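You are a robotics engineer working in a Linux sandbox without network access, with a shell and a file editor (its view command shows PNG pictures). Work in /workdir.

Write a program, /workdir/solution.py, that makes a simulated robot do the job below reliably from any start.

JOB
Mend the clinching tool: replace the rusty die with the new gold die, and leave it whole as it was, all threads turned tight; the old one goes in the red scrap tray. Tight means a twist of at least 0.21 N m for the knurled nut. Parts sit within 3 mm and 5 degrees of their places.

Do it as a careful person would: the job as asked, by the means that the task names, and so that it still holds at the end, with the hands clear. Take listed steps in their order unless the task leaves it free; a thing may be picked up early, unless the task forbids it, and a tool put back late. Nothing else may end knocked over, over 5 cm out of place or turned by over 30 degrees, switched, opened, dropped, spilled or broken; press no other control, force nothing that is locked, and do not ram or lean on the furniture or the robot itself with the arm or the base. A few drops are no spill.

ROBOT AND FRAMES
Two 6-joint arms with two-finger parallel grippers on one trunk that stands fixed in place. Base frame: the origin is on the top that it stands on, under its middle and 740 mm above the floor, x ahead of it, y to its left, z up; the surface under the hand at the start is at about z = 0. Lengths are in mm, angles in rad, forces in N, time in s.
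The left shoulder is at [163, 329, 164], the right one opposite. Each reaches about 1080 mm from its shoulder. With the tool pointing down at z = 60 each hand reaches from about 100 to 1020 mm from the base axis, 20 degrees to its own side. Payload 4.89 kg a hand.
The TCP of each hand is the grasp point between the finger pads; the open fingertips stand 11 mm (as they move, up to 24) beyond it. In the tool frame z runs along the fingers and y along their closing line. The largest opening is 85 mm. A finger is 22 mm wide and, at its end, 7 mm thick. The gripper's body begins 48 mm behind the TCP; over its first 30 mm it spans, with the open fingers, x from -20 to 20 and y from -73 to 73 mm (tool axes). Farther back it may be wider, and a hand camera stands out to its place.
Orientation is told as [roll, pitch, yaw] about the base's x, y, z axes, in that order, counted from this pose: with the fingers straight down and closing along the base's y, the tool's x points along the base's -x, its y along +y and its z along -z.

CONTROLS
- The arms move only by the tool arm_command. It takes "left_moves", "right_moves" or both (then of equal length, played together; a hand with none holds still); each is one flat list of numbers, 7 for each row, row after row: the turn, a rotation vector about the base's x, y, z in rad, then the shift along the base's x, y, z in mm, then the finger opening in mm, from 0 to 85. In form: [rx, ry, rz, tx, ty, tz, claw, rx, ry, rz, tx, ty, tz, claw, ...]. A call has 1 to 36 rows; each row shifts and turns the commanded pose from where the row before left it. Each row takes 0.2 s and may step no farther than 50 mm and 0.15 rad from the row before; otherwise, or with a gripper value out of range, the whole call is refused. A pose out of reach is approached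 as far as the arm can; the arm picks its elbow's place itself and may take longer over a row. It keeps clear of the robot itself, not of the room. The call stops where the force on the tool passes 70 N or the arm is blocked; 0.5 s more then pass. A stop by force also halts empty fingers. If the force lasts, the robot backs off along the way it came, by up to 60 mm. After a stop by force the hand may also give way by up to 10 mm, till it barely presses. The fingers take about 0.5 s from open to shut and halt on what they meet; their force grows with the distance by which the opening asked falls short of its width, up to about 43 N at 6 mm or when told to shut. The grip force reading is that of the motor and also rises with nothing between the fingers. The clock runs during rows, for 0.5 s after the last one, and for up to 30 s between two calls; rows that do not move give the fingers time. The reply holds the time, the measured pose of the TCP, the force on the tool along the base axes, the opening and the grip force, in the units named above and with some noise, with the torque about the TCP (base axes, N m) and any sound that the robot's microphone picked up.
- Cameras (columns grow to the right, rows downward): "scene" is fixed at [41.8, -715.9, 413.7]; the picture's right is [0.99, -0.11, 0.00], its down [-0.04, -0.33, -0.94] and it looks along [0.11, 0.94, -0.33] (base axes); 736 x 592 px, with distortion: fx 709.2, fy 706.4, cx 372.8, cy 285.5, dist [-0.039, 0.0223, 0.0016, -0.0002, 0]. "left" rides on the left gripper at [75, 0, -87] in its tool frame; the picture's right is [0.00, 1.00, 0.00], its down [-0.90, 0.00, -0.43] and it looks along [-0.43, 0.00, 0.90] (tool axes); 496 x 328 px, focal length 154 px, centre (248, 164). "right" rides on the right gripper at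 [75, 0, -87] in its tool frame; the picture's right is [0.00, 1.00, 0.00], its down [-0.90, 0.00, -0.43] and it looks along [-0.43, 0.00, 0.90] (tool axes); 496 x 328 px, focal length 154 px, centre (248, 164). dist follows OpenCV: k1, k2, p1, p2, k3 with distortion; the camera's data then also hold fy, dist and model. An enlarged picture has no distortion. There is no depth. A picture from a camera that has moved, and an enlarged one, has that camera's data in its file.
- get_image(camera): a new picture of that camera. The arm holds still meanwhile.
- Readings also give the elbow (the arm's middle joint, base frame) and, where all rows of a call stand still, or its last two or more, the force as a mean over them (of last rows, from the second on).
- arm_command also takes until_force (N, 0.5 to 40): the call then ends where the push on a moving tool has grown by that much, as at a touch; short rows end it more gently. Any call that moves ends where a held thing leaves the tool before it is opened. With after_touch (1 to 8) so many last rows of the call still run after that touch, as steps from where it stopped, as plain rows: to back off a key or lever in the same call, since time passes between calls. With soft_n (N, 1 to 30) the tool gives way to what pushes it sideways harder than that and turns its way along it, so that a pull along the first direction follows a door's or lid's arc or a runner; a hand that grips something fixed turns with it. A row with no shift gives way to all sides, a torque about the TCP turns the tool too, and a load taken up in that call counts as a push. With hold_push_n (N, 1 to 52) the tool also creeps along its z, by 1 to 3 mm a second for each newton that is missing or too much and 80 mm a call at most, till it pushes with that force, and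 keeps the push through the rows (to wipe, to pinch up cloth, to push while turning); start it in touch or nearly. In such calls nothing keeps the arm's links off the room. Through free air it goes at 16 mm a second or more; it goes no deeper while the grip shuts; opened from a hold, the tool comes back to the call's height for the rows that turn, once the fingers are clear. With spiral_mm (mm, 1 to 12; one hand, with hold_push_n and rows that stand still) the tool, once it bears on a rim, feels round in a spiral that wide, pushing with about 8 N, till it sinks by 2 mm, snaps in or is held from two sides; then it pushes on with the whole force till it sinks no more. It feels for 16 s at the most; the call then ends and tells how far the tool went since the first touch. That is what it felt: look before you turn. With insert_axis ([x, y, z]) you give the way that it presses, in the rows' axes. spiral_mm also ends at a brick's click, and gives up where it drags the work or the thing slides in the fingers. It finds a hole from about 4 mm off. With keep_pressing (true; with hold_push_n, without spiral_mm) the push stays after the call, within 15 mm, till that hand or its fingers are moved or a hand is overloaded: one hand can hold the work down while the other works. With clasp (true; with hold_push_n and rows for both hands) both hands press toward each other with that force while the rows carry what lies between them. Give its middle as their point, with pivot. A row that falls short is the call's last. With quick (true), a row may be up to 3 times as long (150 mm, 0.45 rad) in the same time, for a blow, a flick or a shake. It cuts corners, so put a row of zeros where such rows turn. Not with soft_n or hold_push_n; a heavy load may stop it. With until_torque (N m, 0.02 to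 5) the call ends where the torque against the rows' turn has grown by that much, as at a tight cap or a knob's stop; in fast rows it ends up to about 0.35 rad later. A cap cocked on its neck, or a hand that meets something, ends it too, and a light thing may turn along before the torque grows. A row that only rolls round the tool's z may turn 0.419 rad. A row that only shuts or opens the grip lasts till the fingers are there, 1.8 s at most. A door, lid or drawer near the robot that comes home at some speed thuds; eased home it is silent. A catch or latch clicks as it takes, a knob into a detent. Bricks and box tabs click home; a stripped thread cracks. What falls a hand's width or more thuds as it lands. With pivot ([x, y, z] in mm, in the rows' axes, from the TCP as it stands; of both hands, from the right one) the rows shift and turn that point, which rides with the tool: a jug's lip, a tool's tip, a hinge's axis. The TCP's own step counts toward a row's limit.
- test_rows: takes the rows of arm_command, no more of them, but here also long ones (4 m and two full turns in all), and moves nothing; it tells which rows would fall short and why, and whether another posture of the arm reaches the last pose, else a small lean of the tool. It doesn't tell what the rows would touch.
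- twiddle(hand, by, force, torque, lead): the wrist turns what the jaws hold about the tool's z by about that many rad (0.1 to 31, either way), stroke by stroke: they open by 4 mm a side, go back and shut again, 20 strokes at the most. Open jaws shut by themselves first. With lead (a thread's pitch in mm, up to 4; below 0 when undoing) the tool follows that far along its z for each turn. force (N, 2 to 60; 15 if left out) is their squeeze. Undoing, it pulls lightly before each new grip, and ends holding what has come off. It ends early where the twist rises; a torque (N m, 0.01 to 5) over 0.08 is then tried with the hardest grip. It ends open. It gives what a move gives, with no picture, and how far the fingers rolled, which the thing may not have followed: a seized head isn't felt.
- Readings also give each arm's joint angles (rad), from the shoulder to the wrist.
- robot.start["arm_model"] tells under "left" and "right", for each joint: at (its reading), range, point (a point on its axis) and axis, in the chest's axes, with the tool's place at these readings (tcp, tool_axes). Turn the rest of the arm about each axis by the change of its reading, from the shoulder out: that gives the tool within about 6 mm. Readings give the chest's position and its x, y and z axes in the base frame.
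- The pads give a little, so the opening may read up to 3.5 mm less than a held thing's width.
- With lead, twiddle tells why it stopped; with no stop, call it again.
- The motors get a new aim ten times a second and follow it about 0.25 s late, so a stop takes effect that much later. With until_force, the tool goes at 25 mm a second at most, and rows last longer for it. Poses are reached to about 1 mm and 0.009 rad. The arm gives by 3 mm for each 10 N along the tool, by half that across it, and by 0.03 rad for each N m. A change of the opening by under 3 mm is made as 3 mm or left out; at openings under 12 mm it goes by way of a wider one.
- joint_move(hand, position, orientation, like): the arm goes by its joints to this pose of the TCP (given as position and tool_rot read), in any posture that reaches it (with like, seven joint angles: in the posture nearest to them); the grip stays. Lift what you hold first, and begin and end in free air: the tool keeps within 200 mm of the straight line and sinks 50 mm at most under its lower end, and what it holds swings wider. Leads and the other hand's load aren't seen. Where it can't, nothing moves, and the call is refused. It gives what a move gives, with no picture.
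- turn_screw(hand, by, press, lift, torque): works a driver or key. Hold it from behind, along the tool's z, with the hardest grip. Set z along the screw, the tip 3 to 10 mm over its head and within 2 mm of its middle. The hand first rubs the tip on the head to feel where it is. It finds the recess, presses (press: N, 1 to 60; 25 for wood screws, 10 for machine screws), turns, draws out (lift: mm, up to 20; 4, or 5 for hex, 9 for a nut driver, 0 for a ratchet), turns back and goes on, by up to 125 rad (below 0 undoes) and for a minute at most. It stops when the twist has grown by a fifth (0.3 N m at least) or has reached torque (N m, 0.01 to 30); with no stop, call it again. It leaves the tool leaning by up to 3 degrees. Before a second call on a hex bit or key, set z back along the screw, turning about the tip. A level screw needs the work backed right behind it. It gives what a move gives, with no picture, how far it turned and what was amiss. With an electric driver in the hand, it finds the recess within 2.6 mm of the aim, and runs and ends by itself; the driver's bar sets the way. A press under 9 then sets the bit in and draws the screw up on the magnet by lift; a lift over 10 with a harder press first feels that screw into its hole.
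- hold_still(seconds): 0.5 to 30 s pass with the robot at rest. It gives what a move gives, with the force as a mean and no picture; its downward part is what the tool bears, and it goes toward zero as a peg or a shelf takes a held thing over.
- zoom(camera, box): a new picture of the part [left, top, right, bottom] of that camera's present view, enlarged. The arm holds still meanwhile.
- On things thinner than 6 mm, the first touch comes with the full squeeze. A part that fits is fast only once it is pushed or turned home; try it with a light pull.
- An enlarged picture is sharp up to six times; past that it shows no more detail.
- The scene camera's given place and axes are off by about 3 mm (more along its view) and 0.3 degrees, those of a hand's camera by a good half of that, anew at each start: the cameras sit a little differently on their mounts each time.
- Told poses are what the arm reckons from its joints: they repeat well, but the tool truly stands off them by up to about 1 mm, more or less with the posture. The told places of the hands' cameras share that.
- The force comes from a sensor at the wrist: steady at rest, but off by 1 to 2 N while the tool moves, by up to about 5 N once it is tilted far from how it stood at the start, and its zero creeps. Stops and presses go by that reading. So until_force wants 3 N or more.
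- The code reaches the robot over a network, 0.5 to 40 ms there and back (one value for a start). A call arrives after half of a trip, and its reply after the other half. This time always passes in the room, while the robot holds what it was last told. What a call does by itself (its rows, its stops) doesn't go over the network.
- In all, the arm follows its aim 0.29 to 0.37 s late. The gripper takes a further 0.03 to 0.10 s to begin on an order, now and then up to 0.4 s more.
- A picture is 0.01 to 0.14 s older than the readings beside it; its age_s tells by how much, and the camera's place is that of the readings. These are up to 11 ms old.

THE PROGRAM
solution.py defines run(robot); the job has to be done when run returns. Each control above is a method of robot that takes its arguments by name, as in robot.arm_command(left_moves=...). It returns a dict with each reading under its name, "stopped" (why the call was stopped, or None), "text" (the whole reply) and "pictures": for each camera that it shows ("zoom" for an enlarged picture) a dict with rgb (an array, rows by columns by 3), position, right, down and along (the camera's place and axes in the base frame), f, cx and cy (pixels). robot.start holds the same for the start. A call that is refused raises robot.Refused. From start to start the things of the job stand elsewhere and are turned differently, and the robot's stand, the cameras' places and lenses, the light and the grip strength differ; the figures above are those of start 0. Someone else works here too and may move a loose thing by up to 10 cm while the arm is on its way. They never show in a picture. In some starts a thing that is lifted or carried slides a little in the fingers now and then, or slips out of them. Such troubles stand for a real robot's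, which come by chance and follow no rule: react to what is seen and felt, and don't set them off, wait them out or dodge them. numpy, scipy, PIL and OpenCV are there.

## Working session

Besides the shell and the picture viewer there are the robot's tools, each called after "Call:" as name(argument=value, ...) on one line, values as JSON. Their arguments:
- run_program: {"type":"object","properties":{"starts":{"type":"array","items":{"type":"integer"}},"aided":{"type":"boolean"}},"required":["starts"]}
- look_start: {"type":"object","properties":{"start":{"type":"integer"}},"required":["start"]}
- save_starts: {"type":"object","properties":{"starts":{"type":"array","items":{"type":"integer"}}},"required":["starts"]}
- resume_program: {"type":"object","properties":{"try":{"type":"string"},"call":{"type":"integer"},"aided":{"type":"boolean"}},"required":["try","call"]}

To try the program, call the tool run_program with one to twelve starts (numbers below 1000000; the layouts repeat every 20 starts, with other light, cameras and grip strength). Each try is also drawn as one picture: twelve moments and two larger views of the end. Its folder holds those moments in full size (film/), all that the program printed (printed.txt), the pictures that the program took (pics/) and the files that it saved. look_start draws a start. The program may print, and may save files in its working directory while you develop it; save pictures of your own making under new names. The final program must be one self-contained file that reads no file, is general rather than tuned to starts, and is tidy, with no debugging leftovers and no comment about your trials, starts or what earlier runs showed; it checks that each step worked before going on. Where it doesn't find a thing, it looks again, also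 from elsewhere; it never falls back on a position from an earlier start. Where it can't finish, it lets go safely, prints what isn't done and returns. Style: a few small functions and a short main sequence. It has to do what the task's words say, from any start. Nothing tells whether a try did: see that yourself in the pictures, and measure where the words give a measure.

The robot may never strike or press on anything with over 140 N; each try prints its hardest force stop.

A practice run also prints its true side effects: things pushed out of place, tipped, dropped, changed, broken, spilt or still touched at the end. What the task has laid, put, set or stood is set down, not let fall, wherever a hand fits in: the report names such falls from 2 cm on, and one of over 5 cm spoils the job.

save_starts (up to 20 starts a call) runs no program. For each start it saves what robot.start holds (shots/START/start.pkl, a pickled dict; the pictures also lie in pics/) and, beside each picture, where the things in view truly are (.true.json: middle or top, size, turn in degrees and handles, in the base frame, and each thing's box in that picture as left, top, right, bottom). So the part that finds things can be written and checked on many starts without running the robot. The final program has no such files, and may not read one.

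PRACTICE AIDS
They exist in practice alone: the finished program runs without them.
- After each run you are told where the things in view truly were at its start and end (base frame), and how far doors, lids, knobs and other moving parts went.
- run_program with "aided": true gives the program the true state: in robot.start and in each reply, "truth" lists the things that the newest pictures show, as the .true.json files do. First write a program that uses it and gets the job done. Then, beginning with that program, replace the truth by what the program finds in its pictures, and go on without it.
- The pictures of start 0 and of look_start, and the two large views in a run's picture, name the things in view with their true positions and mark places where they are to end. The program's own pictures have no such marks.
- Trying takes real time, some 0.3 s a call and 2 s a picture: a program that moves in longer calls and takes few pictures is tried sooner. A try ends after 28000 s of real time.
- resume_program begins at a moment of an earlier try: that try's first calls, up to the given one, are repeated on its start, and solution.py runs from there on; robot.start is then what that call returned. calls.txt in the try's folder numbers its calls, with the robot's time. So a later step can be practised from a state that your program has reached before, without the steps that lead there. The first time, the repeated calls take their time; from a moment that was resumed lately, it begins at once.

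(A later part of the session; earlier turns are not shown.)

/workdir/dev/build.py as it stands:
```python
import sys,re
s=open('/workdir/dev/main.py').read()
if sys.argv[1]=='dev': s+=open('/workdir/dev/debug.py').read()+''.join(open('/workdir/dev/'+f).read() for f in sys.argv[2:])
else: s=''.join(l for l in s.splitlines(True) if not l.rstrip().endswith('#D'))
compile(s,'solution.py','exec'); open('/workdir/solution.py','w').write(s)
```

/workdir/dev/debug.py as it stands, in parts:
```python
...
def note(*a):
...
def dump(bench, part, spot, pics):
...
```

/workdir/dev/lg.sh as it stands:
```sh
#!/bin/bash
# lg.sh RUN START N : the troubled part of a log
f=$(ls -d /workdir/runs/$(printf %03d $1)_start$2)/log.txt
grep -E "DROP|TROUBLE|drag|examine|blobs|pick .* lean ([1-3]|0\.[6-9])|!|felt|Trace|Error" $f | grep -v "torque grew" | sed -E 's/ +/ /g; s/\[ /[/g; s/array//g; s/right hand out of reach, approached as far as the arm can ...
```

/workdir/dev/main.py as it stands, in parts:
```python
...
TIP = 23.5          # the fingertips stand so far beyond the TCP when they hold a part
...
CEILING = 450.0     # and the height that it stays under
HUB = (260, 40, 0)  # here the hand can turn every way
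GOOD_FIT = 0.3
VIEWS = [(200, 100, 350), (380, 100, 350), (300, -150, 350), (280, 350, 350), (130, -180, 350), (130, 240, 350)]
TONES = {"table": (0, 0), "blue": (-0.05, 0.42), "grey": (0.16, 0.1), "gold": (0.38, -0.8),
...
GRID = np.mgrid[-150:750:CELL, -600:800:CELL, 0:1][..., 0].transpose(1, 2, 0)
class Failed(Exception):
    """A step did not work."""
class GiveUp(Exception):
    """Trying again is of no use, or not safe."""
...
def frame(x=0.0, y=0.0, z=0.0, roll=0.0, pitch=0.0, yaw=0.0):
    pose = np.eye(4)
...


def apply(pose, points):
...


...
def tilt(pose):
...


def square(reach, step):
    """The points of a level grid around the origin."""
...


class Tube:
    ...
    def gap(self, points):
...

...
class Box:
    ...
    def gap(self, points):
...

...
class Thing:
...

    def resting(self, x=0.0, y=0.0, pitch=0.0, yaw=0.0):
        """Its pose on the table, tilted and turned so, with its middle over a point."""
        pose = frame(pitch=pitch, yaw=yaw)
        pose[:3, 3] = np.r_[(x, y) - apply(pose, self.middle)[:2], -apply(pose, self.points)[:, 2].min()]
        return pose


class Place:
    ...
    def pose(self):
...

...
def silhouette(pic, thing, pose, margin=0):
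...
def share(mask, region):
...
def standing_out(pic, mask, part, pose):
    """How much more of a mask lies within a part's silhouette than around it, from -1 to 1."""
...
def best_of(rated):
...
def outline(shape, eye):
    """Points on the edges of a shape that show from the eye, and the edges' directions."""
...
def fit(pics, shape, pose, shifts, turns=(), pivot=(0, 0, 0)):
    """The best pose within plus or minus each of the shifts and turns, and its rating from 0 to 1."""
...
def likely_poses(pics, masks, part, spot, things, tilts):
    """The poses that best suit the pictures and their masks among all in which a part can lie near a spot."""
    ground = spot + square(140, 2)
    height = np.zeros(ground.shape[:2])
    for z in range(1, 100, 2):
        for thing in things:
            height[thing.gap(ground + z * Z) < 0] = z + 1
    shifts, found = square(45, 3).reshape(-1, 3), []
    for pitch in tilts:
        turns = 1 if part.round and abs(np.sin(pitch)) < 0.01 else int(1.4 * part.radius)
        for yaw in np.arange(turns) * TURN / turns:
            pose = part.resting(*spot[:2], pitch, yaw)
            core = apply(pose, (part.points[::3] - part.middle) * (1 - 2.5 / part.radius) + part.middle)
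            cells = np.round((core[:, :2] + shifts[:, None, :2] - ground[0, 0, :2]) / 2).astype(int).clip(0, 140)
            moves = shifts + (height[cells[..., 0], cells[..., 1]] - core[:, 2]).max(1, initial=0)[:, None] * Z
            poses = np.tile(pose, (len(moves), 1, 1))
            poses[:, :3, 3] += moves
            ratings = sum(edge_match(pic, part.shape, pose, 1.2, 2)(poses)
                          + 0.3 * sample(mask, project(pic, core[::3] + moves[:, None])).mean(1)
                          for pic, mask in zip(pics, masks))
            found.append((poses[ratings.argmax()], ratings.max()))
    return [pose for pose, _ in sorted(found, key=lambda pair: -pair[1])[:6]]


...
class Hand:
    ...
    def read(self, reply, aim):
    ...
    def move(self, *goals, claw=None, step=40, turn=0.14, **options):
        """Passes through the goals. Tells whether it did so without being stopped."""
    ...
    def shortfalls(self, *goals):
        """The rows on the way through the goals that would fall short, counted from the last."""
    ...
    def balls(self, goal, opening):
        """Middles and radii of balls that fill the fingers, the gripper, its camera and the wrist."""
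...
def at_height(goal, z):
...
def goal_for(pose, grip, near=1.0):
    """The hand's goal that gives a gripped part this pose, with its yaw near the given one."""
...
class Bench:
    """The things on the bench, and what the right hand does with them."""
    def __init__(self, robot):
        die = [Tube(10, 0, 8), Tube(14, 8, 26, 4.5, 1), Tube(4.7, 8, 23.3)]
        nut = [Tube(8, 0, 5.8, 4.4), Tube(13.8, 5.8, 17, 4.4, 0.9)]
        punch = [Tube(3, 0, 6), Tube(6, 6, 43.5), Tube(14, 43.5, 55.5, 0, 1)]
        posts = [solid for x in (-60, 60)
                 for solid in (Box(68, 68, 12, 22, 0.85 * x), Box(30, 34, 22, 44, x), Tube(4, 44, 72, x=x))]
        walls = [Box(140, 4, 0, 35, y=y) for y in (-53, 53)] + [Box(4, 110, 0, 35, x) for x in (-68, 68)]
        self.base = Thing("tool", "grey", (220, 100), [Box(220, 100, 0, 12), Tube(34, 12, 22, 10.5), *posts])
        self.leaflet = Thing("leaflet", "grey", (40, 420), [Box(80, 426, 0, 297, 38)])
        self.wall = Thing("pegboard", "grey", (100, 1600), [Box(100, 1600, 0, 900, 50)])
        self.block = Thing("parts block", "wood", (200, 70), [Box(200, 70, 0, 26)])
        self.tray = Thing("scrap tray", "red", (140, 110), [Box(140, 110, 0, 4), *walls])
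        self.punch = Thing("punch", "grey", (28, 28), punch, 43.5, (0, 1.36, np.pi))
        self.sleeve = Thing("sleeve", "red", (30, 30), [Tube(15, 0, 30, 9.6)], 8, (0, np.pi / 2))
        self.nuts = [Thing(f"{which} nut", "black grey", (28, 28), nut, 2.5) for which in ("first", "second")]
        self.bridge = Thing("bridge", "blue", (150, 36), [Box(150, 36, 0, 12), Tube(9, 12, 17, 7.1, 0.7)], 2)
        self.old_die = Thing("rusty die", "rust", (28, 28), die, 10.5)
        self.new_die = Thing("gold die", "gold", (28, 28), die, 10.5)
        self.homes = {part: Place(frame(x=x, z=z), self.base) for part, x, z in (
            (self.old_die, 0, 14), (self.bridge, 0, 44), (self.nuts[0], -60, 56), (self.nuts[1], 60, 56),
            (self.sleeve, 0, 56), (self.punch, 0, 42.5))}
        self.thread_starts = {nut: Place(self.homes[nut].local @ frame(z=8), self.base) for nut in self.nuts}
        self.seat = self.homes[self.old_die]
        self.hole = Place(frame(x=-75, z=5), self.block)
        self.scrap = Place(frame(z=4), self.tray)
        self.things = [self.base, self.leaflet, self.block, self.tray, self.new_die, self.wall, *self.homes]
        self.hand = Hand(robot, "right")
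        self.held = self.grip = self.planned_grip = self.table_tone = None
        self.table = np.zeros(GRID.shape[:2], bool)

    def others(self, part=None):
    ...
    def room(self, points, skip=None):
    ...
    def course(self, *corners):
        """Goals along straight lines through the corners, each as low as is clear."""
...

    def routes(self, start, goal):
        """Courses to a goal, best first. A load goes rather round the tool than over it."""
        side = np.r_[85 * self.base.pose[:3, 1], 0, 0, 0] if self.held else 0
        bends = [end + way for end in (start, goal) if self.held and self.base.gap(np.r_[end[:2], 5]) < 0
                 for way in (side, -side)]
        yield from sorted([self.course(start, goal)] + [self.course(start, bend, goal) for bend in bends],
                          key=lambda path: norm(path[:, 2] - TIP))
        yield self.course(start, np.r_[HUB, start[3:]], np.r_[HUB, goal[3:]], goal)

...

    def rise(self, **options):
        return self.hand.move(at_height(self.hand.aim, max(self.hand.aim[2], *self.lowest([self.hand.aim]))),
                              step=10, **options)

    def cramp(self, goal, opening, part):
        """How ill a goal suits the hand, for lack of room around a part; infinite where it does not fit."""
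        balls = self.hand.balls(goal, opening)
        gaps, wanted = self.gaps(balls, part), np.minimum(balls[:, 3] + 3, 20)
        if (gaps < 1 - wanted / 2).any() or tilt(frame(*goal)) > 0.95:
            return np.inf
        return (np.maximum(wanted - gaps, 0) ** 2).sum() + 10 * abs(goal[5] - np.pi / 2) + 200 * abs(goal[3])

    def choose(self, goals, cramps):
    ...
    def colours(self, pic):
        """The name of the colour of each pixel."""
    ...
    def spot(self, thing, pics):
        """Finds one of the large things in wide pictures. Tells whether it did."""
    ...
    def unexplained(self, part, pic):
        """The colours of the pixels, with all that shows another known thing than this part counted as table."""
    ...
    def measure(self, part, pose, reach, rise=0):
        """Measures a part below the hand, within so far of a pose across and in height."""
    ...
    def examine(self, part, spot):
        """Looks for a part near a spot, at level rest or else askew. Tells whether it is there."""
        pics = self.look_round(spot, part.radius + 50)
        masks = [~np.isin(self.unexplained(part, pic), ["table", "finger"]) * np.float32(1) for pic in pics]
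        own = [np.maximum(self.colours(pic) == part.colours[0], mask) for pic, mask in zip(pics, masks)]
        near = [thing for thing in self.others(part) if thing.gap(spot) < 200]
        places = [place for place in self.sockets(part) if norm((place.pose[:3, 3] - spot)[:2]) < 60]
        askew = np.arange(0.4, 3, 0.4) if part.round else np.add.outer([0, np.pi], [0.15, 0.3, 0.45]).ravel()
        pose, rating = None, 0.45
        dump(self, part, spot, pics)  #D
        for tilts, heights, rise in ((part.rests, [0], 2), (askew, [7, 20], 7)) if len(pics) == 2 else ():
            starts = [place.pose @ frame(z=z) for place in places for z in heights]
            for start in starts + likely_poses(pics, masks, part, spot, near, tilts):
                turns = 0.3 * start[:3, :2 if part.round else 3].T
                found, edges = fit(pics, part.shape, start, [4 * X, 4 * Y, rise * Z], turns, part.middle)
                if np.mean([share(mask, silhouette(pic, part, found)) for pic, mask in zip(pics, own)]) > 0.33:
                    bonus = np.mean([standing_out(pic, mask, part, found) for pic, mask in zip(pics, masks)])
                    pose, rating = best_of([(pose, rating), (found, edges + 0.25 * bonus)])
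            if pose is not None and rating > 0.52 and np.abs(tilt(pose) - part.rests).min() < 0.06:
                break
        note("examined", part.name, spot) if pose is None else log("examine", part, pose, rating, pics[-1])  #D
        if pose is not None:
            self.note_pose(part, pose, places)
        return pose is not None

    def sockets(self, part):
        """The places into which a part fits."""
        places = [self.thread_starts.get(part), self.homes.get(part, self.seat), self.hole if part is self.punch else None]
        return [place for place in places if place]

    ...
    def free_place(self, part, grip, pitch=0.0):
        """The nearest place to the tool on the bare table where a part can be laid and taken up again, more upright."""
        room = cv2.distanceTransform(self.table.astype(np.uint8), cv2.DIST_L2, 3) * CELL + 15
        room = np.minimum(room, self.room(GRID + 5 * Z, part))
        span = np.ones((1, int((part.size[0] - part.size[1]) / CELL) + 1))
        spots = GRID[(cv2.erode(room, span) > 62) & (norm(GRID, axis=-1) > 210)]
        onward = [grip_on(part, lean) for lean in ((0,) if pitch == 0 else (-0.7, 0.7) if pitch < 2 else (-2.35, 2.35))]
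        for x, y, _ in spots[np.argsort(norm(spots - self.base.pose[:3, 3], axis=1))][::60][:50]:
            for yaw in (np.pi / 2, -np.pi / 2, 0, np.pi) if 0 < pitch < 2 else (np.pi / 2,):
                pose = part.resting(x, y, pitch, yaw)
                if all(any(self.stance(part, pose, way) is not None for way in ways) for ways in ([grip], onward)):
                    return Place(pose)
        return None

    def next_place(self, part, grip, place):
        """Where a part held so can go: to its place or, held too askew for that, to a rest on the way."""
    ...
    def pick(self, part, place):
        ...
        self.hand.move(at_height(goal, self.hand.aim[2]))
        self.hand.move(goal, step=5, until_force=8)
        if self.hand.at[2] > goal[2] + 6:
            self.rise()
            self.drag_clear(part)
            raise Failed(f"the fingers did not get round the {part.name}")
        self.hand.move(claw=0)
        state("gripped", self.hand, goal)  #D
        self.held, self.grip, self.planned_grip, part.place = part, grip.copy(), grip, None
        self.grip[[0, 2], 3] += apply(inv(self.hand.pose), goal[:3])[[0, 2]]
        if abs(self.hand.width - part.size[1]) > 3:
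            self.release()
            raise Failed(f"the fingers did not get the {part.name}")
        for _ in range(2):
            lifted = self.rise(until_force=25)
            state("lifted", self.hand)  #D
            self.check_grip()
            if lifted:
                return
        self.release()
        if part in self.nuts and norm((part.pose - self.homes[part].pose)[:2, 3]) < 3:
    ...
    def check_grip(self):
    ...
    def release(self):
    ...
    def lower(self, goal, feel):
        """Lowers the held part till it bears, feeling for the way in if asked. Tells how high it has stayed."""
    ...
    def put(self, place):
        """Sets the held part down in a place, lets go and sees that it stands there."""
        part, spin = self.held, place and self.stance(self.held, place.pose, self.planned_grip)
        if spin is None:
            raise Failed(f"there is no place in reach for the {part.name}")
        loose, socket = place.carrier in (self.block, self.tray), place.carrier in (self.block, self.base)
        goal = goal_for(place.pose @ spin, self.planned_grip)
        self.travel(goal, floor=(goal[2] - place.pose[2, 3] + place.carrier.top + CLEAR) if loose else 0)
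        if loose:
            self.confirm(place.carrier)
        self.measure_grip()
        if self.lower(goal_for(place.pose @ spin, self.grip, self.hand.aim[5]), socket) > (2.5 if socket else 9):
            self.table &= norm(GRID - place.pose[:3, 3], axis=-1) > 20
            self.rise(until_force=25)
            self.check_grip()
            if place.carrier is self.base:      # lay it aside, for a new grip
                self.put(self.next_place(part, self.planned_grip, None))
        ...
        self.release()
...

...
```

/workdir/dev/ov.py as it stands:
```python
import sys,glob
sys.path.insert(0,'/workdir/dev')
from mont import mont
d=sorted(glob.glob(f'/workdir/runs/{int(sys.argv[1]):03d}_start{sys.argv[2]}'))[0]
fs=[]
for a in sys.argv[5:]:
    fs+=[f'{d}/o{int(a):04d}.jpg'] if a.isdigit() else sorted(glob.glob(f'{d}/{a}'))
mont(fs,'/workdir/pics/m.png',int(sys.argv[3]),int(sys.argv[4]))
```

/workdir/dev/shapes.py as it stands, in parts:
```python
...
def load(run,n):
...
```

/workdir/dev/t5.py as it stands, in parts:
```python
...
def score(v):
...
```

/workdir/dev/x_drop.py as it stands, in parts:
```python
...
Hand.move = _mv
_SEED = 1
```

```bash
cd /workdir; sed -n '/#564\]/,$p' runs/025_start80/log.txt | sed -E 's/ +/ /g; s/\[ /[/g' | grep -v -E "kept|slid|travel|lifted" | cut -c1-190 | head -24; for s in 81 86 87; do echo == $s; bash dev/lg.sh 25 $s 200 150 | grep -v -E "examined|blobs|went since|felt" | head -24; done
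```

```text
[636s #564] TROUBLE the first nut or its place is out of reach
[640s #568] blobs first nut [(64, 104, -0.1), (105, -74, 0.4), (208, 210, -0.1)]
[651s #576] examined first nut [105.61 -74.39 0. ]
[651s #578] ! route refused True [105.58 -74.39 109.4 -0. -0. -1.43] [64.3 104.5 110. 0. 0. 1.57]
[676s #586] examine first nut [73.4 105. 13.2] yaw -179.4 tilt 90 r 0.74 ([64.0, 105.0], -4.0, -89.0, 90)
[688s #599] pick first nut lean 1.57 at [60.9 104.64 52.35 0. -0. 3.16]
[688s #600] measure first nut [73.4 105.2 13.8] yaw -179.0 tilt 90 r 0.49 d [-0.07 0.16 0. ] rot [0. 0. -0.01] ([64.0, 105.0], -4.0, -89.0, 90)
[692s #603] gripped at [62.6 104.8 29.3] yaw 3.16 off [0.2 -0.2 -0. ] w 26.8 F [-0.7 0.2 1.1] T 0.01 
[706s #616] lowered at [66.5 198.1 29.4] yaw -1.58 off [0.4 -0.4 0.1] w 26.8 F [-0.7 0.3 1.4] T -0.01 STOP
[708s #619] measure first nut [64.8 209. 13.8] yaw -90.6 tilt 90 r 0.51 d [-1.22 -0.49 0. ] rot [0. 0. -0.01] ([64.0, 201.0], -4.0, 0.0, 90)
[712s #623] blobs first nut [(64, 200, -0.0), (111, -69, 0.9), (207, 199, -0.1)]
[723s #631] examined first nut [111.71 -69.91 0. ]
[742s #639] examine first nut [64.7 209.1 14.2] yaw -94.2 tilt 90 r 0.83 ([64.0, 201.0], -4.0, 0.0, 90)
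[749s #649] pick first nut lean 0.7 at [64.52 181.82 52.27 0. 0.87 -1.57]
[749s #650] measure first nut [65. 209.6 13.8] yaw -45.2 tilt 90 r 0.57 d [0.25 0.55 0. ] rot [-0. 0. -0.] ([64.0, 201.0], -4.0, 0.0, 90)
[753s #653] gripped at [64.4 182.3 26.3] yaw -1.58 off [-0.4 -0.3 0.4] w 27.5 F [1.2 -1.9 -1.9] T 0.14 
[765s #672] lowered at [54. 198.4 27.3] yaw 0.27 off [0.5 0.9 0.4] w 27.2 F [0.5 0.5 0.9] T -0.01 STOP
[767s #675] measure first nut [67.5 202.1 0. ] yaw 90.0 r 0.54 d [1.48 1.06 0. ] rot [0. 0. 0.] ([65.0, 202.0], 0.0, 124.0, 0)
[767s #711] ! route refused True [53.9 197.65 54.51 -0. -0.7 0.27] [67.48 202.06 26. 0. -0. -0.26]
[767s #712] ! route refused True [53.9 197.65 54.51 -0. -0.7 0.27] [67.48 202.06 26. 0. -0. -0.26]
[767s #712] TROUBLE there is no clear way
[767s #748] ! route refused True [53.9 197.65 54.51 -0. -0.7 0.27] [67.48 202.06 26. 0. -0. -0.26]
[767s #749] ! route refused True [53.9 197.65 54.51 -0. -0.7 0.27] [67.48 202.06 26. 0. -0. -0.26]
[767s #749] TROUBLE there is no clear way
== 81
[51s #28] DROP punch row 2 at [347.7 49.4 125.4]
[54s #30] TROUBLE the punch slipped
[68s #42] examine punch [350.8 -55.6 4.9] yaw 34.2 tilt 78 r 0.57 ([373.0, -39.0], -15.0, -64.0, 78)
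[78s #46] pick punch lean 0.7 at [393. -24.08 69.93 0. 0.66 0.64]
[114s #78] DROP sleeve row 6 at [392.9 -3.4 42.6]
[117s #80] TROUBLE the sleeve slipped
[131s #92] examine sleeve [353.4 37.7 14. ] yaw -73.7 tilt 90 r 0.93 ([358.0, 24.0], -6.0, -163.0, 90)
[138s #97] pick sleeve lean 0.7 at [362.5 8.01 54.17 -0. 0.87 -1.27]
[365s #234] DROP second nut row 4 at [279.3 205.4 38.2]
[368s #236] TROUBLE the second nut slipped
[543s #325] examine second nut [279. 151.5 12.7] yaw -0.0 tilt 1 r 0.62 ([279.0, 152.0], 14.0, -15.0, 0)
[627s #401] DROP gold die row 3 at [311.6 57.5 67.9]
[629s #403] TROUBLE the gold die slipped
[644s #415] examine gold die [402.2 67.2 25.4] yaw 180.0 tilt 179 r 0.85 ([402.0, 67.0], 0.0, -33.0, 180)
[655s #420] pick gold die lean 2.35 at [399.3 80. 62.27 0. 0.79 1.77]
[692s #449] examine gold die [391.9 141.7 13.9] yaw 92.0 tilt 90 r 0.69 ([392.0, 129.0], -6.0, -180.0, 90)
[699s #454] pick gold die lean 0.7 at [392.26 114.64 52.8 0. 0.87 -1.56]
[871s #582] DROP second nut row 3 at [279.4 141.9 110.6]
[873s #584] TROUBLE the second nut slipped
[888s #596] examine second nut [261.6 193.5 0.8] yaw -0.0 tilt 2 r 0.77 ([262.0, 194.0], 0.0, -12.0, 0)
== 86
[45s #52] DROP punch row 5 at [364.2 183.5 107.5]
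[48s #54] TROUBLE the punch slipped
[62s #66] examine punch [333.8 150. 5.4] yaw -9.1 tilt 79 r 0.55 ([361.0, 150.0], -10.0, -88.0, 78)
[70s #85] pick punch lean 1.36 at [381.73 150.77 54.47 0. 0. 0.02]
[99s #113] examine punch [168.3 122.7 4.6] yaw 85.7 tilt 78 r 0.50 ([169.0, 149.0], -11.0, 2.0, 78)
[118s #118] pick punch lean 0.7 at [168.84 175.44 55.56 0. 0.66 1.57]
[150s #150] DROP sleeve row 4 at [181.1 150.7 51.2]
[152s #152] TROUBLE the sleeve slipped
[166s #164] examine sleeve [229.8 151.2 14.3] yaw -3.0 tilt 90 r 0.87 ([215.0, 151.0], 0.0, -90.0, 90)
[178s #174] pick sleeve lean 1.57 at [215.7 150.9 54.08 0. 0. 3.15]
[206s #202] examine sleeve [168.8 164.8 14.5] yaw -88.7 tilt 90 r 0.89 ([169.0, 150.0], 0.0, 180.0, 90)
[212s #207] pick sleeve lean 0.7 at [168.51 133.81 54.38 0. 0.87 -1.58]
[465s #385] DROP rusty die row 10 at [338.9 33.6 81.1]
[467s #387] TROUBLE the rusty die slipped
[482s #399] examine rusty die [344.4 103. 14.6] yaw 87.9 tilt 90 r 0.63 ([345.0, 115.0], -5.0, -180.0, 90)
[482s #400] drag rusty die True [0.7 0.72 0. ] (np.int64(2), ([336.27, 101.53, 38.39, 0. , 0.4 , 0. ]))
[500s #407] TROUBLE the rusty die or its place is out of reach
[512s #419] examine rusty die [377.3 126.2 14.7] yaw -101.4 tilt 91 r 0.67 ([378.0, 139.0], -5.0, -3.0, 90)
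[523s #423] pick rusty die lean 0.7 at [379.42 153.16 52.95 0. 0.87 1.49]
[692s #554] DROP second nut row 5 at [280.6 210.8 109.9]
[695s #556] TROUBLE the second nut slipped
[709s #568] examine second nut [215.3 204. 14.3] yaw 50.1 tilt 91 r 0.78 ([210.0, 197.0], -6.0, -39.0, 90)
[724s #576] pick second nut lean 0.9 at [198.4 186.1 52.3 -0. 0.67 4.03]
[883s #716] DROP punch row 11 at [363.7 232.2 81.6]
== 87
[46s #27] DROP punch row 6 at [314.6 203.6 104.8]
[48s #29] TROUBLE the punch slipped
[63s #41] examine punch [447.9 148.4 4.3] yaw 179.9 tilt 78 r 0.53 ([421.0, 144.0], -14.0, -103.0, 78)
[215s #141] DROP first nut row 2 at [162.5 90.2 89.1]
[217s #143] TROUBLE the first nut slipped
[330s #216] examine first nut [-98.4 131.9 -2. ] yaw 0.0 tilt 3 r 0.79 ([-98.0, 131.0], 0.0, -159.0, 180)
[473s #389] DROP bridge row 7 at [330.3 83. 67.4]
[476s #391] TROUBLE the bridge slipped
[490s #403] examine bridge [311. 104.8 0.2] yaw -84.8 tilt 2 r 0.86 ([311.0, 105.0], 0.0, -85.0, 0)
[600s #487] TROUBLE the first nut is not where it should be
[615s #499] examine first nut [117.1 171.2 1.8] yaw 98.2 tilt 24 r 0.73 ([116.0, 177.0], 0.0, -103.0, 180)
[629s #504] TROUBLE the first nut is not where it should be
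[644s #516] examine first nut [116.2 177.1 16.9] yaw -180.0 tilt 179 r 0.73 ([116.0, 177.0], 0.0, -103.0, 180)
[658s #534] pick first nut lean 2.35 at [107.9 185.7 47.68 0. 0.79 2.42]
[691s #577] examine first nut [347.6 46.7 13.9] yaw -85.8 tilt 91 r 0.82 ([348.0, 55.0], -4.0, 180.0, 90)
[702s #582] pick first nut lean 0.7 at [346.7 73.65 52.18 0. 0.87 1.58]
[919s #736] TROUBLE the sleeve is not where it should be
[933s #748] examine sleeve [372.8 187.4 -0.1] yaw 0.0 r 0.98 ([373.0, 187.0], 0.0, -96.0, 0)
[952s #762] DROP sleeve row 5 at [263.7 150.2 104.1]
[955s #764] TROUBLE the sleeve slipped
[970s #776] examine sleeve [322.4 155.5 -0.1] yaw -0.0 r 0.98 ([323.0, 155.0], 0.0, -86.0, 0)
[1009s #833] DROP punch row 2 at [310.7 380. 88.2]
[1012s #835] TROUBLE the punch slipped
[1028s #848] examine punch [304.6 424.4 4.2] yaw -60.0 tilt 78 r 0.52 ([316.0, 399.0], -9.0, 121.0, 78)
```

```bash
cd /workdir; cat dev/t7.py; ls runs/025_start87/e*.pkl | tr '\n' ' '; python3 dev/ov.py 25 87 3 500 216 499 516
```

```text
# offline re-run of examine on dumps: t7.py part-of-2
import main as M, pickle, sys, numpy as np, time, glob, os
from main import *
cv2.setNumThreads(1)
np.set_printoptions(precision=0,suppress=True)
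M.note=lambda *a,**k:None; M.dump=M.note
N={'bridge': 'guide bridge', 'sleeve': 'red spring sleeve', 'first nut': 'knurled nut', 'second nut': 'knurled nut'}
class R: pass
r=R(); r.start=pickle.load(open('/workdir/shots/0/start.pkl','rb'))
if sys.argv[1] in '01':
    fs=[]; seen=set()
    for f in sorted(glob.glob(f'/workdir/runs/{sys.argv[2]}_*/e*.pkl')):
        e=pickle.load(open(f,'rb')); k=(f[:26],e['name'],tuple(np.round(e['spot'][:2]/25)))
        if e['pics'] and k not in seen and f[24:26] not in ('20','40','32'): fs.append(f); seen.add(k)
    fs=fs[int(sys.argv[1])::2]
else: fs=sys.argv[1:]
for f in fs:
    e=pickle.load(open(f,'rb')); b=Bench(r)
    for t in b.things: t.pose=e['poses'].get(t.name)
    part=[t for t in b.things if t.name==e['name']][0]
    if e.get('tone') is not None: b.table_tone=e['tone']
    else: b.colours(pickle.load(open(sorted(glob.glob(os.path.dirname(f)+'/o*.pkl'))[0],'rb'))['pic'])
    b.look_round=lambda *a:e['pics']
    out=[]
    M.log=lambda tag,th,pose,rating,*a,**k: out.append((pose,rating))
    t=time.time(); ok=b.examine(part,e['spot'])
    if not out: print(f[14:17]+f[23:-4],part.name[:9],'no'); continue
    pose,rating=out[-1]; mid=apply(pose,part.middle)
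    so=np.mean([standing_out(p,~np.isin(b.unexplained(part,p),['table','finger']),part,pose) for p in e['pics']])
    own=[round(float(((b.colours(p)==part.colours[0])|~np.isin(b.unexplained(part,p),['table','finger']))[silhouette(p,part,pose)].mean()),2) for p in e['pics']]
    pen=b.room(apply(pose,part.points),part).min()
    tr=sorted([(np.array(t['centre']),t['tilt']) for t in e['truth'] if t['name']==N.get(part.name,part.name) and 'centre' in t],key=lambda c:norm(c[0][:2]-mid[:2]))[:1]
    d=norm((tr[0][0]-mid)[:2]) if tr else 999
    print(f[14:17]+f[23:-4],part.name[:9],'OK ' if ok else 'no ',f'pass{len(out)} r {rating:.2f} so {so:.2f} own {own} pen {pen:.0f} at {mid} tilt {np.degrees(tilt(pose)):.0f}', f'| d {d:.0f} tilt {tr[0][1]}' if d<60 else '| absent',f'{time.time()-t:.0f}s',flush=True)
runs/025_start87/e0041.pkl runs/025_start87/e0155.pkl runs/025_start87/e0163.pkl runs/025_start87/e0179.pkl runs/025_start87/e0191.pkl runs/025_start87/e0216.pkl runs/025_start87/e0403.pkl runs/025_start87/e0499.pkl runs/025_start87/e0516.pkl runs/025_start87/e0577.pkl runs/025_start87/e0748.pkl runs/025_start87/e0776.pkl runs/025_start87/e0848.pkl 
```

View /workdir/pics/m.png

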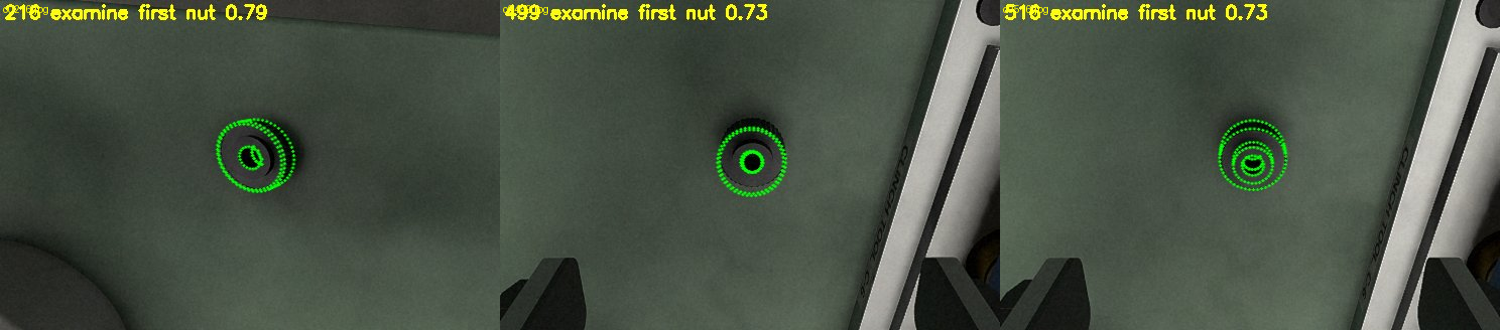

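```bash
cd /workdir; python3 - <<'E'
s=open('/workdir/dev/main.py').read()
def rep(a,b):
    global s
    assert s.count(a)==1,(s.count(a),a)
    s=s.replace(a,b)
rep('''    shifts, found = square(45, 3).reshape(-1, 3), []
    for pitch in tilts:
        turns = 1 if''','''    shifts = square(45, 3).reshape(-1, 3)
    for pitch in tilts:
        found, turns = [], 1 if''')
rep('''    return [pose for pose, _ in sorted(found, key=lambda pair: -pair[1])[:6]]
''','''        yield from (pose for pose, _ in sorted(found, key=lambda pair: -pair[1])[:max(1, 12 // len(tilts))])
''')
rep('''"""The poses that best suit the pictures and their masks among all in which a part can lie near a spot."""''','''"""For each tilt, the poses that best suit the pictures and their masks among all in which a part can lie near a spot."""''')
rep("starts + likely_poses(pics, masks, part, spot, near, tilts):","[*starts, *likely_poses(pics, masks, part, spot, near, tilts)]:")
open('/workdir/dev/main.py','w').write(s)
E
cat > dev/t14.py <<'E'
# collects all candidates of examine with features
import main as M, pickle, sys, numpy as np, time, glob, os
from main import *
cv2.setNumThreads(1)
N={'bridge': 'guide bridge', 'sleeve': 'red spring sleeve', 'first nut': 'knurled nut', 'second nut': 'knurled nut'}
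class R: pass
r=R(); r.start=pickle.load(open('/workdir/shots/0/start.pkl','rb'))
fs=[]; seen=set()
for f in sorted(glob.glob('/workdir/runs/02[0-9]_*/e*.pkl')):
    e=pickle.load(open(f,'rb'))
    tr=[t for t in e['truth'] if t['name']==N.get(e['name'],e['name']) and 'centre' in t and norm(np.array(t['centre'][:2])-e['spot'][:2])<45]
    k=(f[:26],e['name'],tuple(np.round(tr[0]['centre'][:2],-1)) if tr else tuple(np.round(e['spot'][:2]/400)))
    if len(e['pics'])==2 and k not in seen and ('nut' in e['name'] or 'die' in e['name']): fs.append(f); seen.add(k)
fs=fs[int(sys.argv[1])::2]; print(len(fs),flush=True); out=[]
for f in fs:
    e=pickle.load(open(f,'rb')); b=Bench(r); b.table_tone=e['tone']; pics=e['pics']; spot=e['spot']
    for t in b.things: t.pose=e['poses'].get(t.name)
    part=[t for t in b.things if t.name==e['name']][0]
    masks = [~np.isin(b.unexplained(part, pic), ["table", "finger"]) * np.float32(1) for pic in pics]
    own = [np.maximum(b.colours(pic) == part.colours[0], mask) for pic, mask in zip(pics, masks)]
    near = [thing for thing in b.others(part) if thing.gap(spot) < 200]
    places = [place for place in b.sockets(part) if norm((place.pose[:3, 3] - spot)[:2]) < 60]
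    C=[]
    for ps,(tilts, heights, rise) in enumerate(((part.rests, [0], 2), (np.arange(0.4, 3, 0.4), [7, 20], 7))):
        for start in [*[place.pose @ frame(z=z) for place in places for z in heights], *likely_poses(pics, masks, part, spot, near, tilts)]:
            found, edges = fit(pics, part.shape, start, [4 * X, 4 * Y, rise * Z], 0.3 * start[:3, :2].T, part.middle)
            pts=apply(found,part.points)
            C.append(dict(ps=ps,pose=found,edges=edges,n=np.mean([len(outline(part.shape,apply(inv(found),p['position']))[0]) for p in pics])/len(part.points),
              own=np.mean([share(mask, silhouette(pic, part, found)) for pic, mask in zip(pics, own)]),
              bonus=np.mean([standing_out(pic, mask, part, found) for pic, mask in zip(pics, masks)]),
              low=pts[:,2].min(), pen=b.room(pts,part).min(), mid=apply(found,part.middle), tilt=tilt(found)))
    out.append(dict(f=f,name=part.name,C=C,truth=[t for t in e['truth'] if t['name']==N.get(part.name,part.name) and 'centre' in t]))
pickle.dump(out,open(f'/tmp/cand{sys.argv[1]}.pkl','wb'))
E
cd dev; (timeout 560 python3 t14.py 0 & timeout 560 python3 t14.py 1; wait); ls -la /tmp/cand*
```

```text
41
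42
-rw-r--r-- 1 agent agent 222488 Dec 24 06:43 /tmp/cand0.pkl
-rw-r--r-- 1 agent agent 226579 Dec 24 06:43 /tmp/cand1.pkl
```

```bash
cd /workdir/dev; cat > t15.py <<'E'
import pickle, numpy as np, itertools
D=sum([pickle.load(open(f'/tmp/cand{k}.pkl','rb')) for k in (0,1)],[])
def right(c,d):
    return any(np.hypot(*(np.array(t['centre'][:2])-c['mid'][:2]))<5 and abs(t['tilt']-np.degrees(c['tilt']))<12 for t in d['truth'])
def ev(score,show=False):
    m=[];neg=[];pos=[]
    for d in D:
        C=[c for c in d['C'] if c['own']>0.33]
        R=[score(c) for c in C if right(c,d)]; W=[(score(c),k) for k,c in enumerate(C) if not right(c,d)]
        if R:
            w,k=max(W+[(0,-1)]); m.append(max(R)-w); pos.append(max(R))
            if show and m[-1]<0.04: c=C[k]; print('  ',d['f'][14:],d['name'],'right %.2f wrong %.2f'%(max(R),w),'tilt %.0f low %.1f pen %.1f n %.2f ps %d'%(np.degrees(c['tilt']),c['low'],c['pen'],c['n'],c['ps']),[t['tilt'] for t in d['truth']])
        elif W:
            neg.append(max(W)[0])
            if show and neg[-1]>0.42: c=C[max(W)[1]]; print('  neg',d['f'][14:],d['name'],'%.2f'%neg[-1],c['mid'].round(),round(np.degrees(c['tilt'])),[(t['centre'][:2],t['tilt']) for t in d['truth']])
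    m=np.sort(m); print(len(m),'margins',m[:6].round(2),'median %.2f'%np.median(m),'minpos',np.sort(pos)[:3].round(2),'maxneg',np.sort(neg)[-4:].round(2))
ev(lambda c:c['edges']+.25*c['bonus'],True)
print(np.percentile([c['n'] for d in D for c in d['C'] if right(c,d)],[0,25,50,75,100]))
for p in (0.25,0.5,0.75,1):
  for q in (0,0.02):
    print(p,q,end=' '); ev(lambda c:c['edges']*(c['n']/.55)**p+.25*c['bonus']+q*min(0,min(c['low'],c['pen'])+1))
E
python3 t15.py
```

```text
   020_start80/e0513.pkl first nut right 0.73 wrong 0.74 tilt 22 low -0.8 pen 62.6 n 0.55 ps 1 [0, 180]
   020_start84/e0545.pkl second nut right 0.74 wrong 0.74 tilt 20 low -1.2 pen 52.3 n 0.55 ps 1 [180, 0]
   022_start89/e0396.pkl gold die right 0.62 wrong 0.58 tilt 64 low 0.6 pen 9.6 n 0.56 ps 1 [90]
   025_start81/e0280.pkl second nut right 0.43 wrong 0.42 tilt 31 low 10.1 pen -1.9 n 0.54 ps 1 [0, 0]
   025_start87/e0216.pkl first nut right 0.79 wrong 0.82 tilt 6 low -4.0 pen 264.2 n 0.55 ps 1 [0, 180]
  neg 020_start80/e0551.pkl first nut 0.59 [180. 142.  63.] 167 [([294.0, 123.0], 0), ([180.0, 141.0], 180)]
   025_start87/e0499.pkl first nut right 0.72 wrong 0.73 tilt 24 low -1.5 pen 49.5 n 0.55 ps 1 [0, 180]
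59 margins [-0.04 -0.02 -0.01 -0.01  0.01  0.04] median 0.13 minpos [0.43 0.52 0.61] maxneg [0.19 0.22 0.59]
[0.43687708 0.53301887 0.53654485 0.54767128 0.63953488]
0.25 0 59 margins [-0.03 -0.    0.    0.01  0.01  0.03] median 0.13 minpos [0.43 0.52 0.6 ] maxneg [0.19 0.22 0.6 ]
0.25 0.02 59 margins [-0.    0.01  0.01  0.02  0.03  0.03] median 0.13 minpos [0.43 0.49 0.6 ] maxneg [0.18 0.22 0.55]
0.5 0 59 margins [-0.02  0.01  0.01  0.01  0.02  0.03] median 0.12 minpos [0.43 0.52 0.58] maxneg [0.19 0.22 0.61]
0.5 0.02 59 margins [0.01 0.02 0.02 0.03 0.03 0.03] median 0.13 minpos [0.43 0.48 0.58] maxneg [0.18 0.22 0.55]
0.75 0 59 margins [-0.02  0.01  0.02  0.02  0.02  0.03] median 0.12 minpos [0.43 0.51 0.57] maxneg [0.19 0.22 0.61]
0.75 0.02 59 margins [0.02 0.02 0.02 0.03 0.03 0.03] median 0.12 minpos [0.43 0.48 0.57] maxneg [0.18 0.22 0.56]
1 0 59 margins [-0.01 -0.    0.01  0.02  0.03  0.04] median 0.11 minpos [0.43 0.51 0.56] maxneg [0.19 0.22 0.62]
1 0.02 59 margins [0.01 0.02 0.02 0.03 0.03 0.04] median 0.12 minpos [0.43 0.48 0.56] maxneg [0.18 0.22 0.56]
```

```bash
cd /workdir/dev; cat >> t15.py <<'E'
print()
def askew(c): return np.abs(c['tilt']-np.array([0,np.pi/2,np.pi])).min()
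for p in (0,0.5):
  for q in (0,0.02):
    print(p,q,end=' '); ev(lambda c:c['edges']*(c['n']/.55)**p+.25*c['bonus']+q*min(0,min(c['low'],c['pen'])+1)-0.1*(askew(c)>0.1 and c['pen']>4),True)
E
python3 t15.py | sed -n '/^$/,$p'
```

```text
0 0    025_start81/e0280.pkl second nut right 0.39 wrong 0.42 tilt 31 low 10.1 pen -1.9 n 0.54 ps 1 [0, 0]
   025_start87/e0216.pkl first nut right 0.79 wrong 0.79 tilt 3 low -2.4 pen 264.3 n 0.58 ps 0 [0, 180]
  neg 020_start80/e0551.pkl first nut 0.59 [180. 142.  63.] 167 [([294.0, 123.0], 0), ([180.0, 141.0], 180)]
59 margins [-0.04 -0.    0.05  0.07  0.07  0.08] median 0.19 minpos [0.39 0.52 0.61] maxneg [0.19 0.22 0.59]
0 0.02    025_start81/e0280.pkl second nut right 0.33 wrong 0.41 tilt 31 low 10.1 pen -1.9 n 0.54 ps 1 [0, 0]
   025_start87/e0216.pkl first nut right 0.79 wrong 0.76 tilt 3 low -2.4 pen 264.3 n 0.58 ps 0 [0, 180]
  neg 020_start80/e0551.pkl first nut 0.55 [181. 139.  62.] 5 [([294.0, 123.0], 0), ([180.0, 141.0], 180)]
59 margins [-0.08  0.02  0.05  0.07  0.08  0.09] median 0.20 minpos [0.33 0.49 0.61] maxneg [0.19 0.22 0.55]
0.5 0    025_start81/e0280.pkl second nut right 0.39 wrong 0.42 tilt 31 low 10.1 pen -1.9 n 0.54 ps 1 [0, 0]
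   025_start86/e0399.pkl rusty die right 0.62 wrong 0.59 tilt 63 low 2.7 pen 0.6 n 0.56 ps 1 [90]
   025_start87/e0216.pkl first nut right 0.80 wrong 0.81 tilt 3 low -2.4 pen 264.3 n 0.58 ps 0 [0, 180]
  neg 020_start80/e0551.pkl first nut 0.61 [180. 142.  63.] 167 [([294.0, 123.0], 0), ([180.0, 141.0], 180)]
59 margins [-0.03 -0.01  0.04  0.06  0.07  0.09] median 0.19 minpos [0.39 0.52 0.58] maxneg [0.19 0.22 0.61]
0.5 0.02    025_start81/e0280.pkl second nut right 0.33 wrong 0.40 tilt 31 low 10.1 pen -1.9 n 0.54 ps 1 [0, 0]
   025_start86/e0399.pkl rusty die right 0.62 wrong 0.59 tilt 63 low 2.7 pen 0.6 n 0.56 ps 1 [90]
   025_start87/e0216.pkl first nut right 0.80 wrong 0.78 tilt 3 low -2.4 pen 264.3 n 0.58 ps 0 [0, 180]
  neg 020_start80/e0551.pkl first nut 0.55 [180. 142.  63.] 167 [([294.0, 123.0], 0), ([180.0, 141.0], 180)]
59 margins [-0.07  0.02  0.04  0.06  0.09  0.1 ] median 0.20 minpos [0.33 0.48 0.58] maxneg [0.18 0.22 0.55]
```

```bash
cd /workdir/dev; cat > t16.py <<'E'
# in-hand fits: narrow against wide search
import main as M, pickle, sys, numpy as np, glob
from main import *
cv2.setNumThreads(1)
np.set_printoptions(precision=1,suppress=True)
class R: pass
r=R(); r.start=pickle.load(open('/workdir/shots/0/start.pkl','rb')); b=Bench(r)
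fs=sorted(glob.glob('/workdir/runs/02[15]_*/o*.pkl'))[int(sys.argv[1])::2]
for f in fs:
    o=pickle.load(open(f,'rb'))
    if o['tag']!='kept': continue
    part=[t for t in b.things if t.name==o['name']][0]; pose=o['ref']; x,y,z=o['hand'][:3,:3].T
    piv=apply(inv(pose)@o['hand'],(6-TIP)*Z)
    k=fit([o['pic']],part.shape,pose,[.8*x,.8*y]); s=fit([o['pic']],part.shape,pose,[7*x,y,7*z],[.3*y],piv)
    w=fit([o['pic']],part.shape,pose,[16*x,y,16*z],[.5*y],piv)
    if w[1]>max(k[1],s[1])+0.03 or max(k[1],s[1])<0.4 or w[1]<s[1]-0.05:
        e=lambda p: (round(float(norm(apply(p,part.middle)[:2]-o['truth'][0][0])),1), round(float(apply(p,part.points)[:,2].min()-o['truth'][0][1]),1)) if o['truth'] else ''
        print(f[14:],part.name,'%.2f %.2f %.2f'%(k[1],s[1],w[1]),e(k[0]),e(s[0]),e(w[0]),(w[0]-pose)[:3,3]@o['hand'][:3,:3])
E
(python3 t16.py 0 & python3 t16.py 1; wait) | sort | cut -c1-150; cd ..; python3 dev/ov.py 25 85 3 500 376 387 409
```

```text
021_start61/o0212.pkl rusty die 0.45 0.48 0.37 (0.4, 0.2) (1.4, -0.9) (10.4, -9.2) [16.6  0.2 -4.6]
021_start62/o0210.pkl rusty die 0.48 0.49 0.39 (1.2, -0.2) (1.3, 0.4) (9.5, -8.7) [16.   0.1 -3.8]
021_start64/o0225.pkl rusty die 0.36 0.37 0.37 (0.8, 0.5) (4.2, 2.1) (4.2, 2.1) [-2.2  0.3  3.7]
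025_start80/o0498.pkl gold die 0.60 0.61 0.47 (0.6, 0.0) (1.3, -0.6) (10.2, -9.0) [16.1 -0.2 -4.2]
025_start85/o0387.pkl gold die 0.16 0.33 0.33 (10.0, 19.5) (17.8, 14.9) (18.9, 14.8) [ 3.5 -0.5 -5.4]
025_start85/o0396.pkl gold die 0.29 0.45 0.30 (18.8, 11.9) (26.3, 14.2) (16.6, 17.9) [1.2 0.1 6.9]
025_start85/o0429.pkl gold die 0.50 0.43 0.38 (25.9, 13.8) (24.5, 14.1) (12.0, 17.4) [-8.9  1.  11.8]
025_start85/o0438.pkl gold die 0.50 0.53 0.36 (25.4, 13.8) (22.0, 9.6) (21.6, 9.9) [-5.7 -0.2 -0.1]
025_start85/o0447.pkl gold die 0.44 0.53 0.34 (25.8, 13.2) (24.4, 7.3) (24.3, 7.4) [-5.3 -0.1 -2.8]
```

View /workdir/pics/m.png

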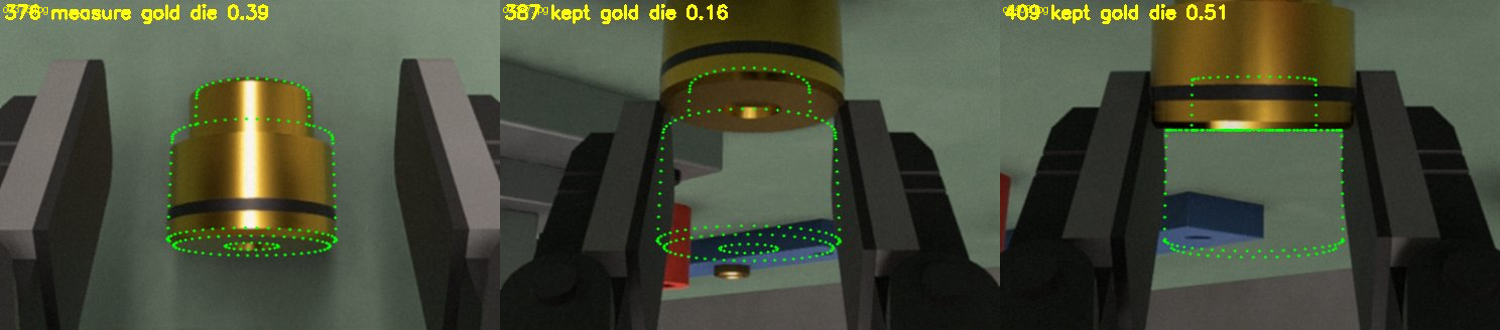

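```bash
cd /workdir; python3 - <<'E'
s=open('/workdir/dev/main.py').read()
def rep(a,b):
    global s
    assert s.count(a)==1,(s.count(a),a)
    s=s.replace(a,b)
def between(a,b,new):
    global s
    i=s.index(a); j=s.index(b,i)
    s=s[:i]+new+s[j:]
between("    def routes(self","    def rise(",'''    def routes(self, start, goal, floor):
        """Courses to a goal, best first. A load goes rather round the tool than over it."""
        side = np.r_[85 * self.base.pose[:3, 1], 0, 0, 0] if self.held else 0
        bends = [end + way for end in (start, goal) if self.held and self.base.gap(np.r_[end[:2], 5]) < 0
                 for way in (side, -side)]
        yield from sorted([self.course(start, goal)] + [self.course(start, bend, goal) for bend in bends],
                          key=lambda path: norm(np.maximum(path[:, 2], floor) - TIP))
        yield self.course(start, np.r_[HUB, start[3:]], np.r_[HUB, goal[3:]], goal)

    def travel(self, goal, claw=None, floor=0):
        """Goes to a goal, or as low over it as is clear."""
        self.hand.claw = self.hand.claw if claw is None else claw
        start = self.hand.aim
        for path in self.routes(start, goal, floor):
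            heights = np.maximum(path[:, 2], floor)
            end = at_height(goal, max(goal[2], heights[-1]))
            if not self.held:
                heights = np.maximum(heights + 30, np.linspace(start[2], goal[2], len(path)))
            heights[[0, -1]] = np.maximum(heights[[0, -1]], [start[2], end[2]])
            count, clear = np.arange(len(path)), path[1:, 2].max() < CEILING
            path[:, 2] = (heights - 20 * np.maximum(np.abs(count - count[:, None]) - 1, 0)).max(1)
            if clear and not self.hand.shortfalls(*path[::len(path) // 15 + 1], end):
                break
            note("  ! route refused", clear, start, goal)  #D
        note("travel", len(path), path[::4, :3].round().astype(int).tolist()) if self.held else 0  #D
        arrived = clear and self.hand.move(*path, end, end, step=30)
        self.check_grip()
        if clear and not arrived and "reach" not in self.hand.stop:
            raise GiveUp("the hand met something on its way")
        if not arrived:
            raise Failed("there is no clear way")

''')
rep('''        return (np.maximum(wanted - gaps, 0) ** 2).sum() + 10 * abs(goal[5] - np.pi / 2) + 200 * abs(goal[3])
''','''        awkward = 10 * abs(goal[5] - np.pi / 2) + 200 * abs(goal[3]) + 2 * max(0, min(goal[0], MAST) - balls[-3, 0])
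        return (np.maximum(wanted - gaps, 0) ** 2).sum() + awkward
''')
rep("GOOD_FIT = 0.3\n","MAST = 150          # nearer than this x the robot's own mast hinders the arm\nGOOD_FIT = 0.3\n")
rep('''        for x, y, _ in spots[np.argsort(norm(spots - self.base.pose[:3, 3], axis=1))][::60][:50]:
''','''        for x, y, _ in spots[np.argsort(norm(spots - self.base.pose[:3, 3], axis=1) - spots[:, 0].clip(max=MAST))][::60][:50]:
''')
rep('''                    pose, rating = best_of([(pose, rating), (found, edges + 0.25 * bonus)])
            if pose is not None and rating > 0.52 and np.abs(tilt(pose) - part.rests).min() < 0.06:
''','''                    pose, rating = best_of([(pose, rating), (found, edges + 0.25 * bonus - self.doubt(part, found))])
            if pose is not None and rating > 0.52 and part.skew(pose) < 0.06:
''')
rep('''    def sockets(self, part):''','''    def doubt(self, part, pose):
        """What speaks against a pose: that it sinks into the table, or is askew with nothing to lean on."""
        points = apply(pose, part.points)
        return 0.02 * max(0, -1 - points[:, 2].min()) + 0.1 * (part.skew(pose) > 0.1 and self.room(points, part).min() > 5)

    def sockets(self, part):''')
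rep('''    def resting(self, x=0.0''','''    def skew(self, pose):
        return np.abs(tilt(pose) - self.rests).min()

    def resting(self, x=0.0''')
between("        if self.lower(goal_for(place.pose @ spin, self.grip","        self.release()\n        self.measure(part, place.pose",'''        height = self.lower(goal_for(place.pose @ spin, self.grip, self.hand.aim[5]), socket)
        if height > (2.5 if socket else 9) and (place.carrier is self.base or not self.balked):
            self.balked = True
            self.table &= norm(GRID - place.pose[:3, 3], axis=-1) > 30
            self.rise(until_force=25)
            self.check_grip()
            if place.carrier is self.base:      # lay it aside, for a new grip
                self.put(self.next_place(part, self.planned_grip, None))
            raise Failed(f"the {part.name} did not go into its place")
''')
rep("self.held, self.grip, self.planned_grip, part.place = part, grip.copy(), grip, None","self.held, self.grip, self.planned_grip, self.balked, part.place = part, grip.copy(), grip, False, None")
rep("self.held = self.grip = self.planned_grip = self.table_tone = None","self.held = self.grip = self.planned_grip = self.balked = self.table_tone = None")
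open('/workdir/dev/main.py','w').write(s)
E
sed -n '/def put/,/def bring/p' dev/main.py; sed -i 's/_SEED = 1/_SEED = 2/' dev/x_drop.py; python3 dev/build.py dev x_drop.py
```

```text
    def put(self, place):
        """Sets the held part down in a place, lets go and sees that it stands there."""
        part, spin = self.held, place and self.stance(self.held, place.pose, self.planned_grip)
        if spin is None:
            raise Failed(f"there is no place in reach for the {part.name}")
        loose, socket = place.carrier in (self.block, self.tray), place.carrier in (self.block, self.base)
        goal = goal_for(place.pose @ spin, self.planned_grip)
        self.travel(goal, floor=(goal[2] - place.pose[2, 3] + place.carrier.top + CLEAR) if loose else 0)
        if loose:
            self.confirm(place.carrier)
        self.measure_grip()
        height = self.lower(goal_for(place.pose @ spin, self.grip, self.hand.aim[5]), socket)
        if height > (2.5 if socket else 9) and (place.carrier is self.base or not self.balked):
            self.balked = True
            self.table &= norm(GRID - place.pose[:3, 3], axis=-1) > 30
            self.rise(until_force=25)
            self.check_grip()
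            if place.carrier is self.base:      # lay it aside, for a new grip
                self.put(self.next_place(part, self.planned_grip, None))
            raise Failed(f"the {part.name} did not go into its place")
        self.release()
        self.measure(part, place.pose, 2 if place.carrier is self.base else 8)
        part.place = place if tilt(place.pose) < 0.1 else None

    def bring(self, part, place=None):
```

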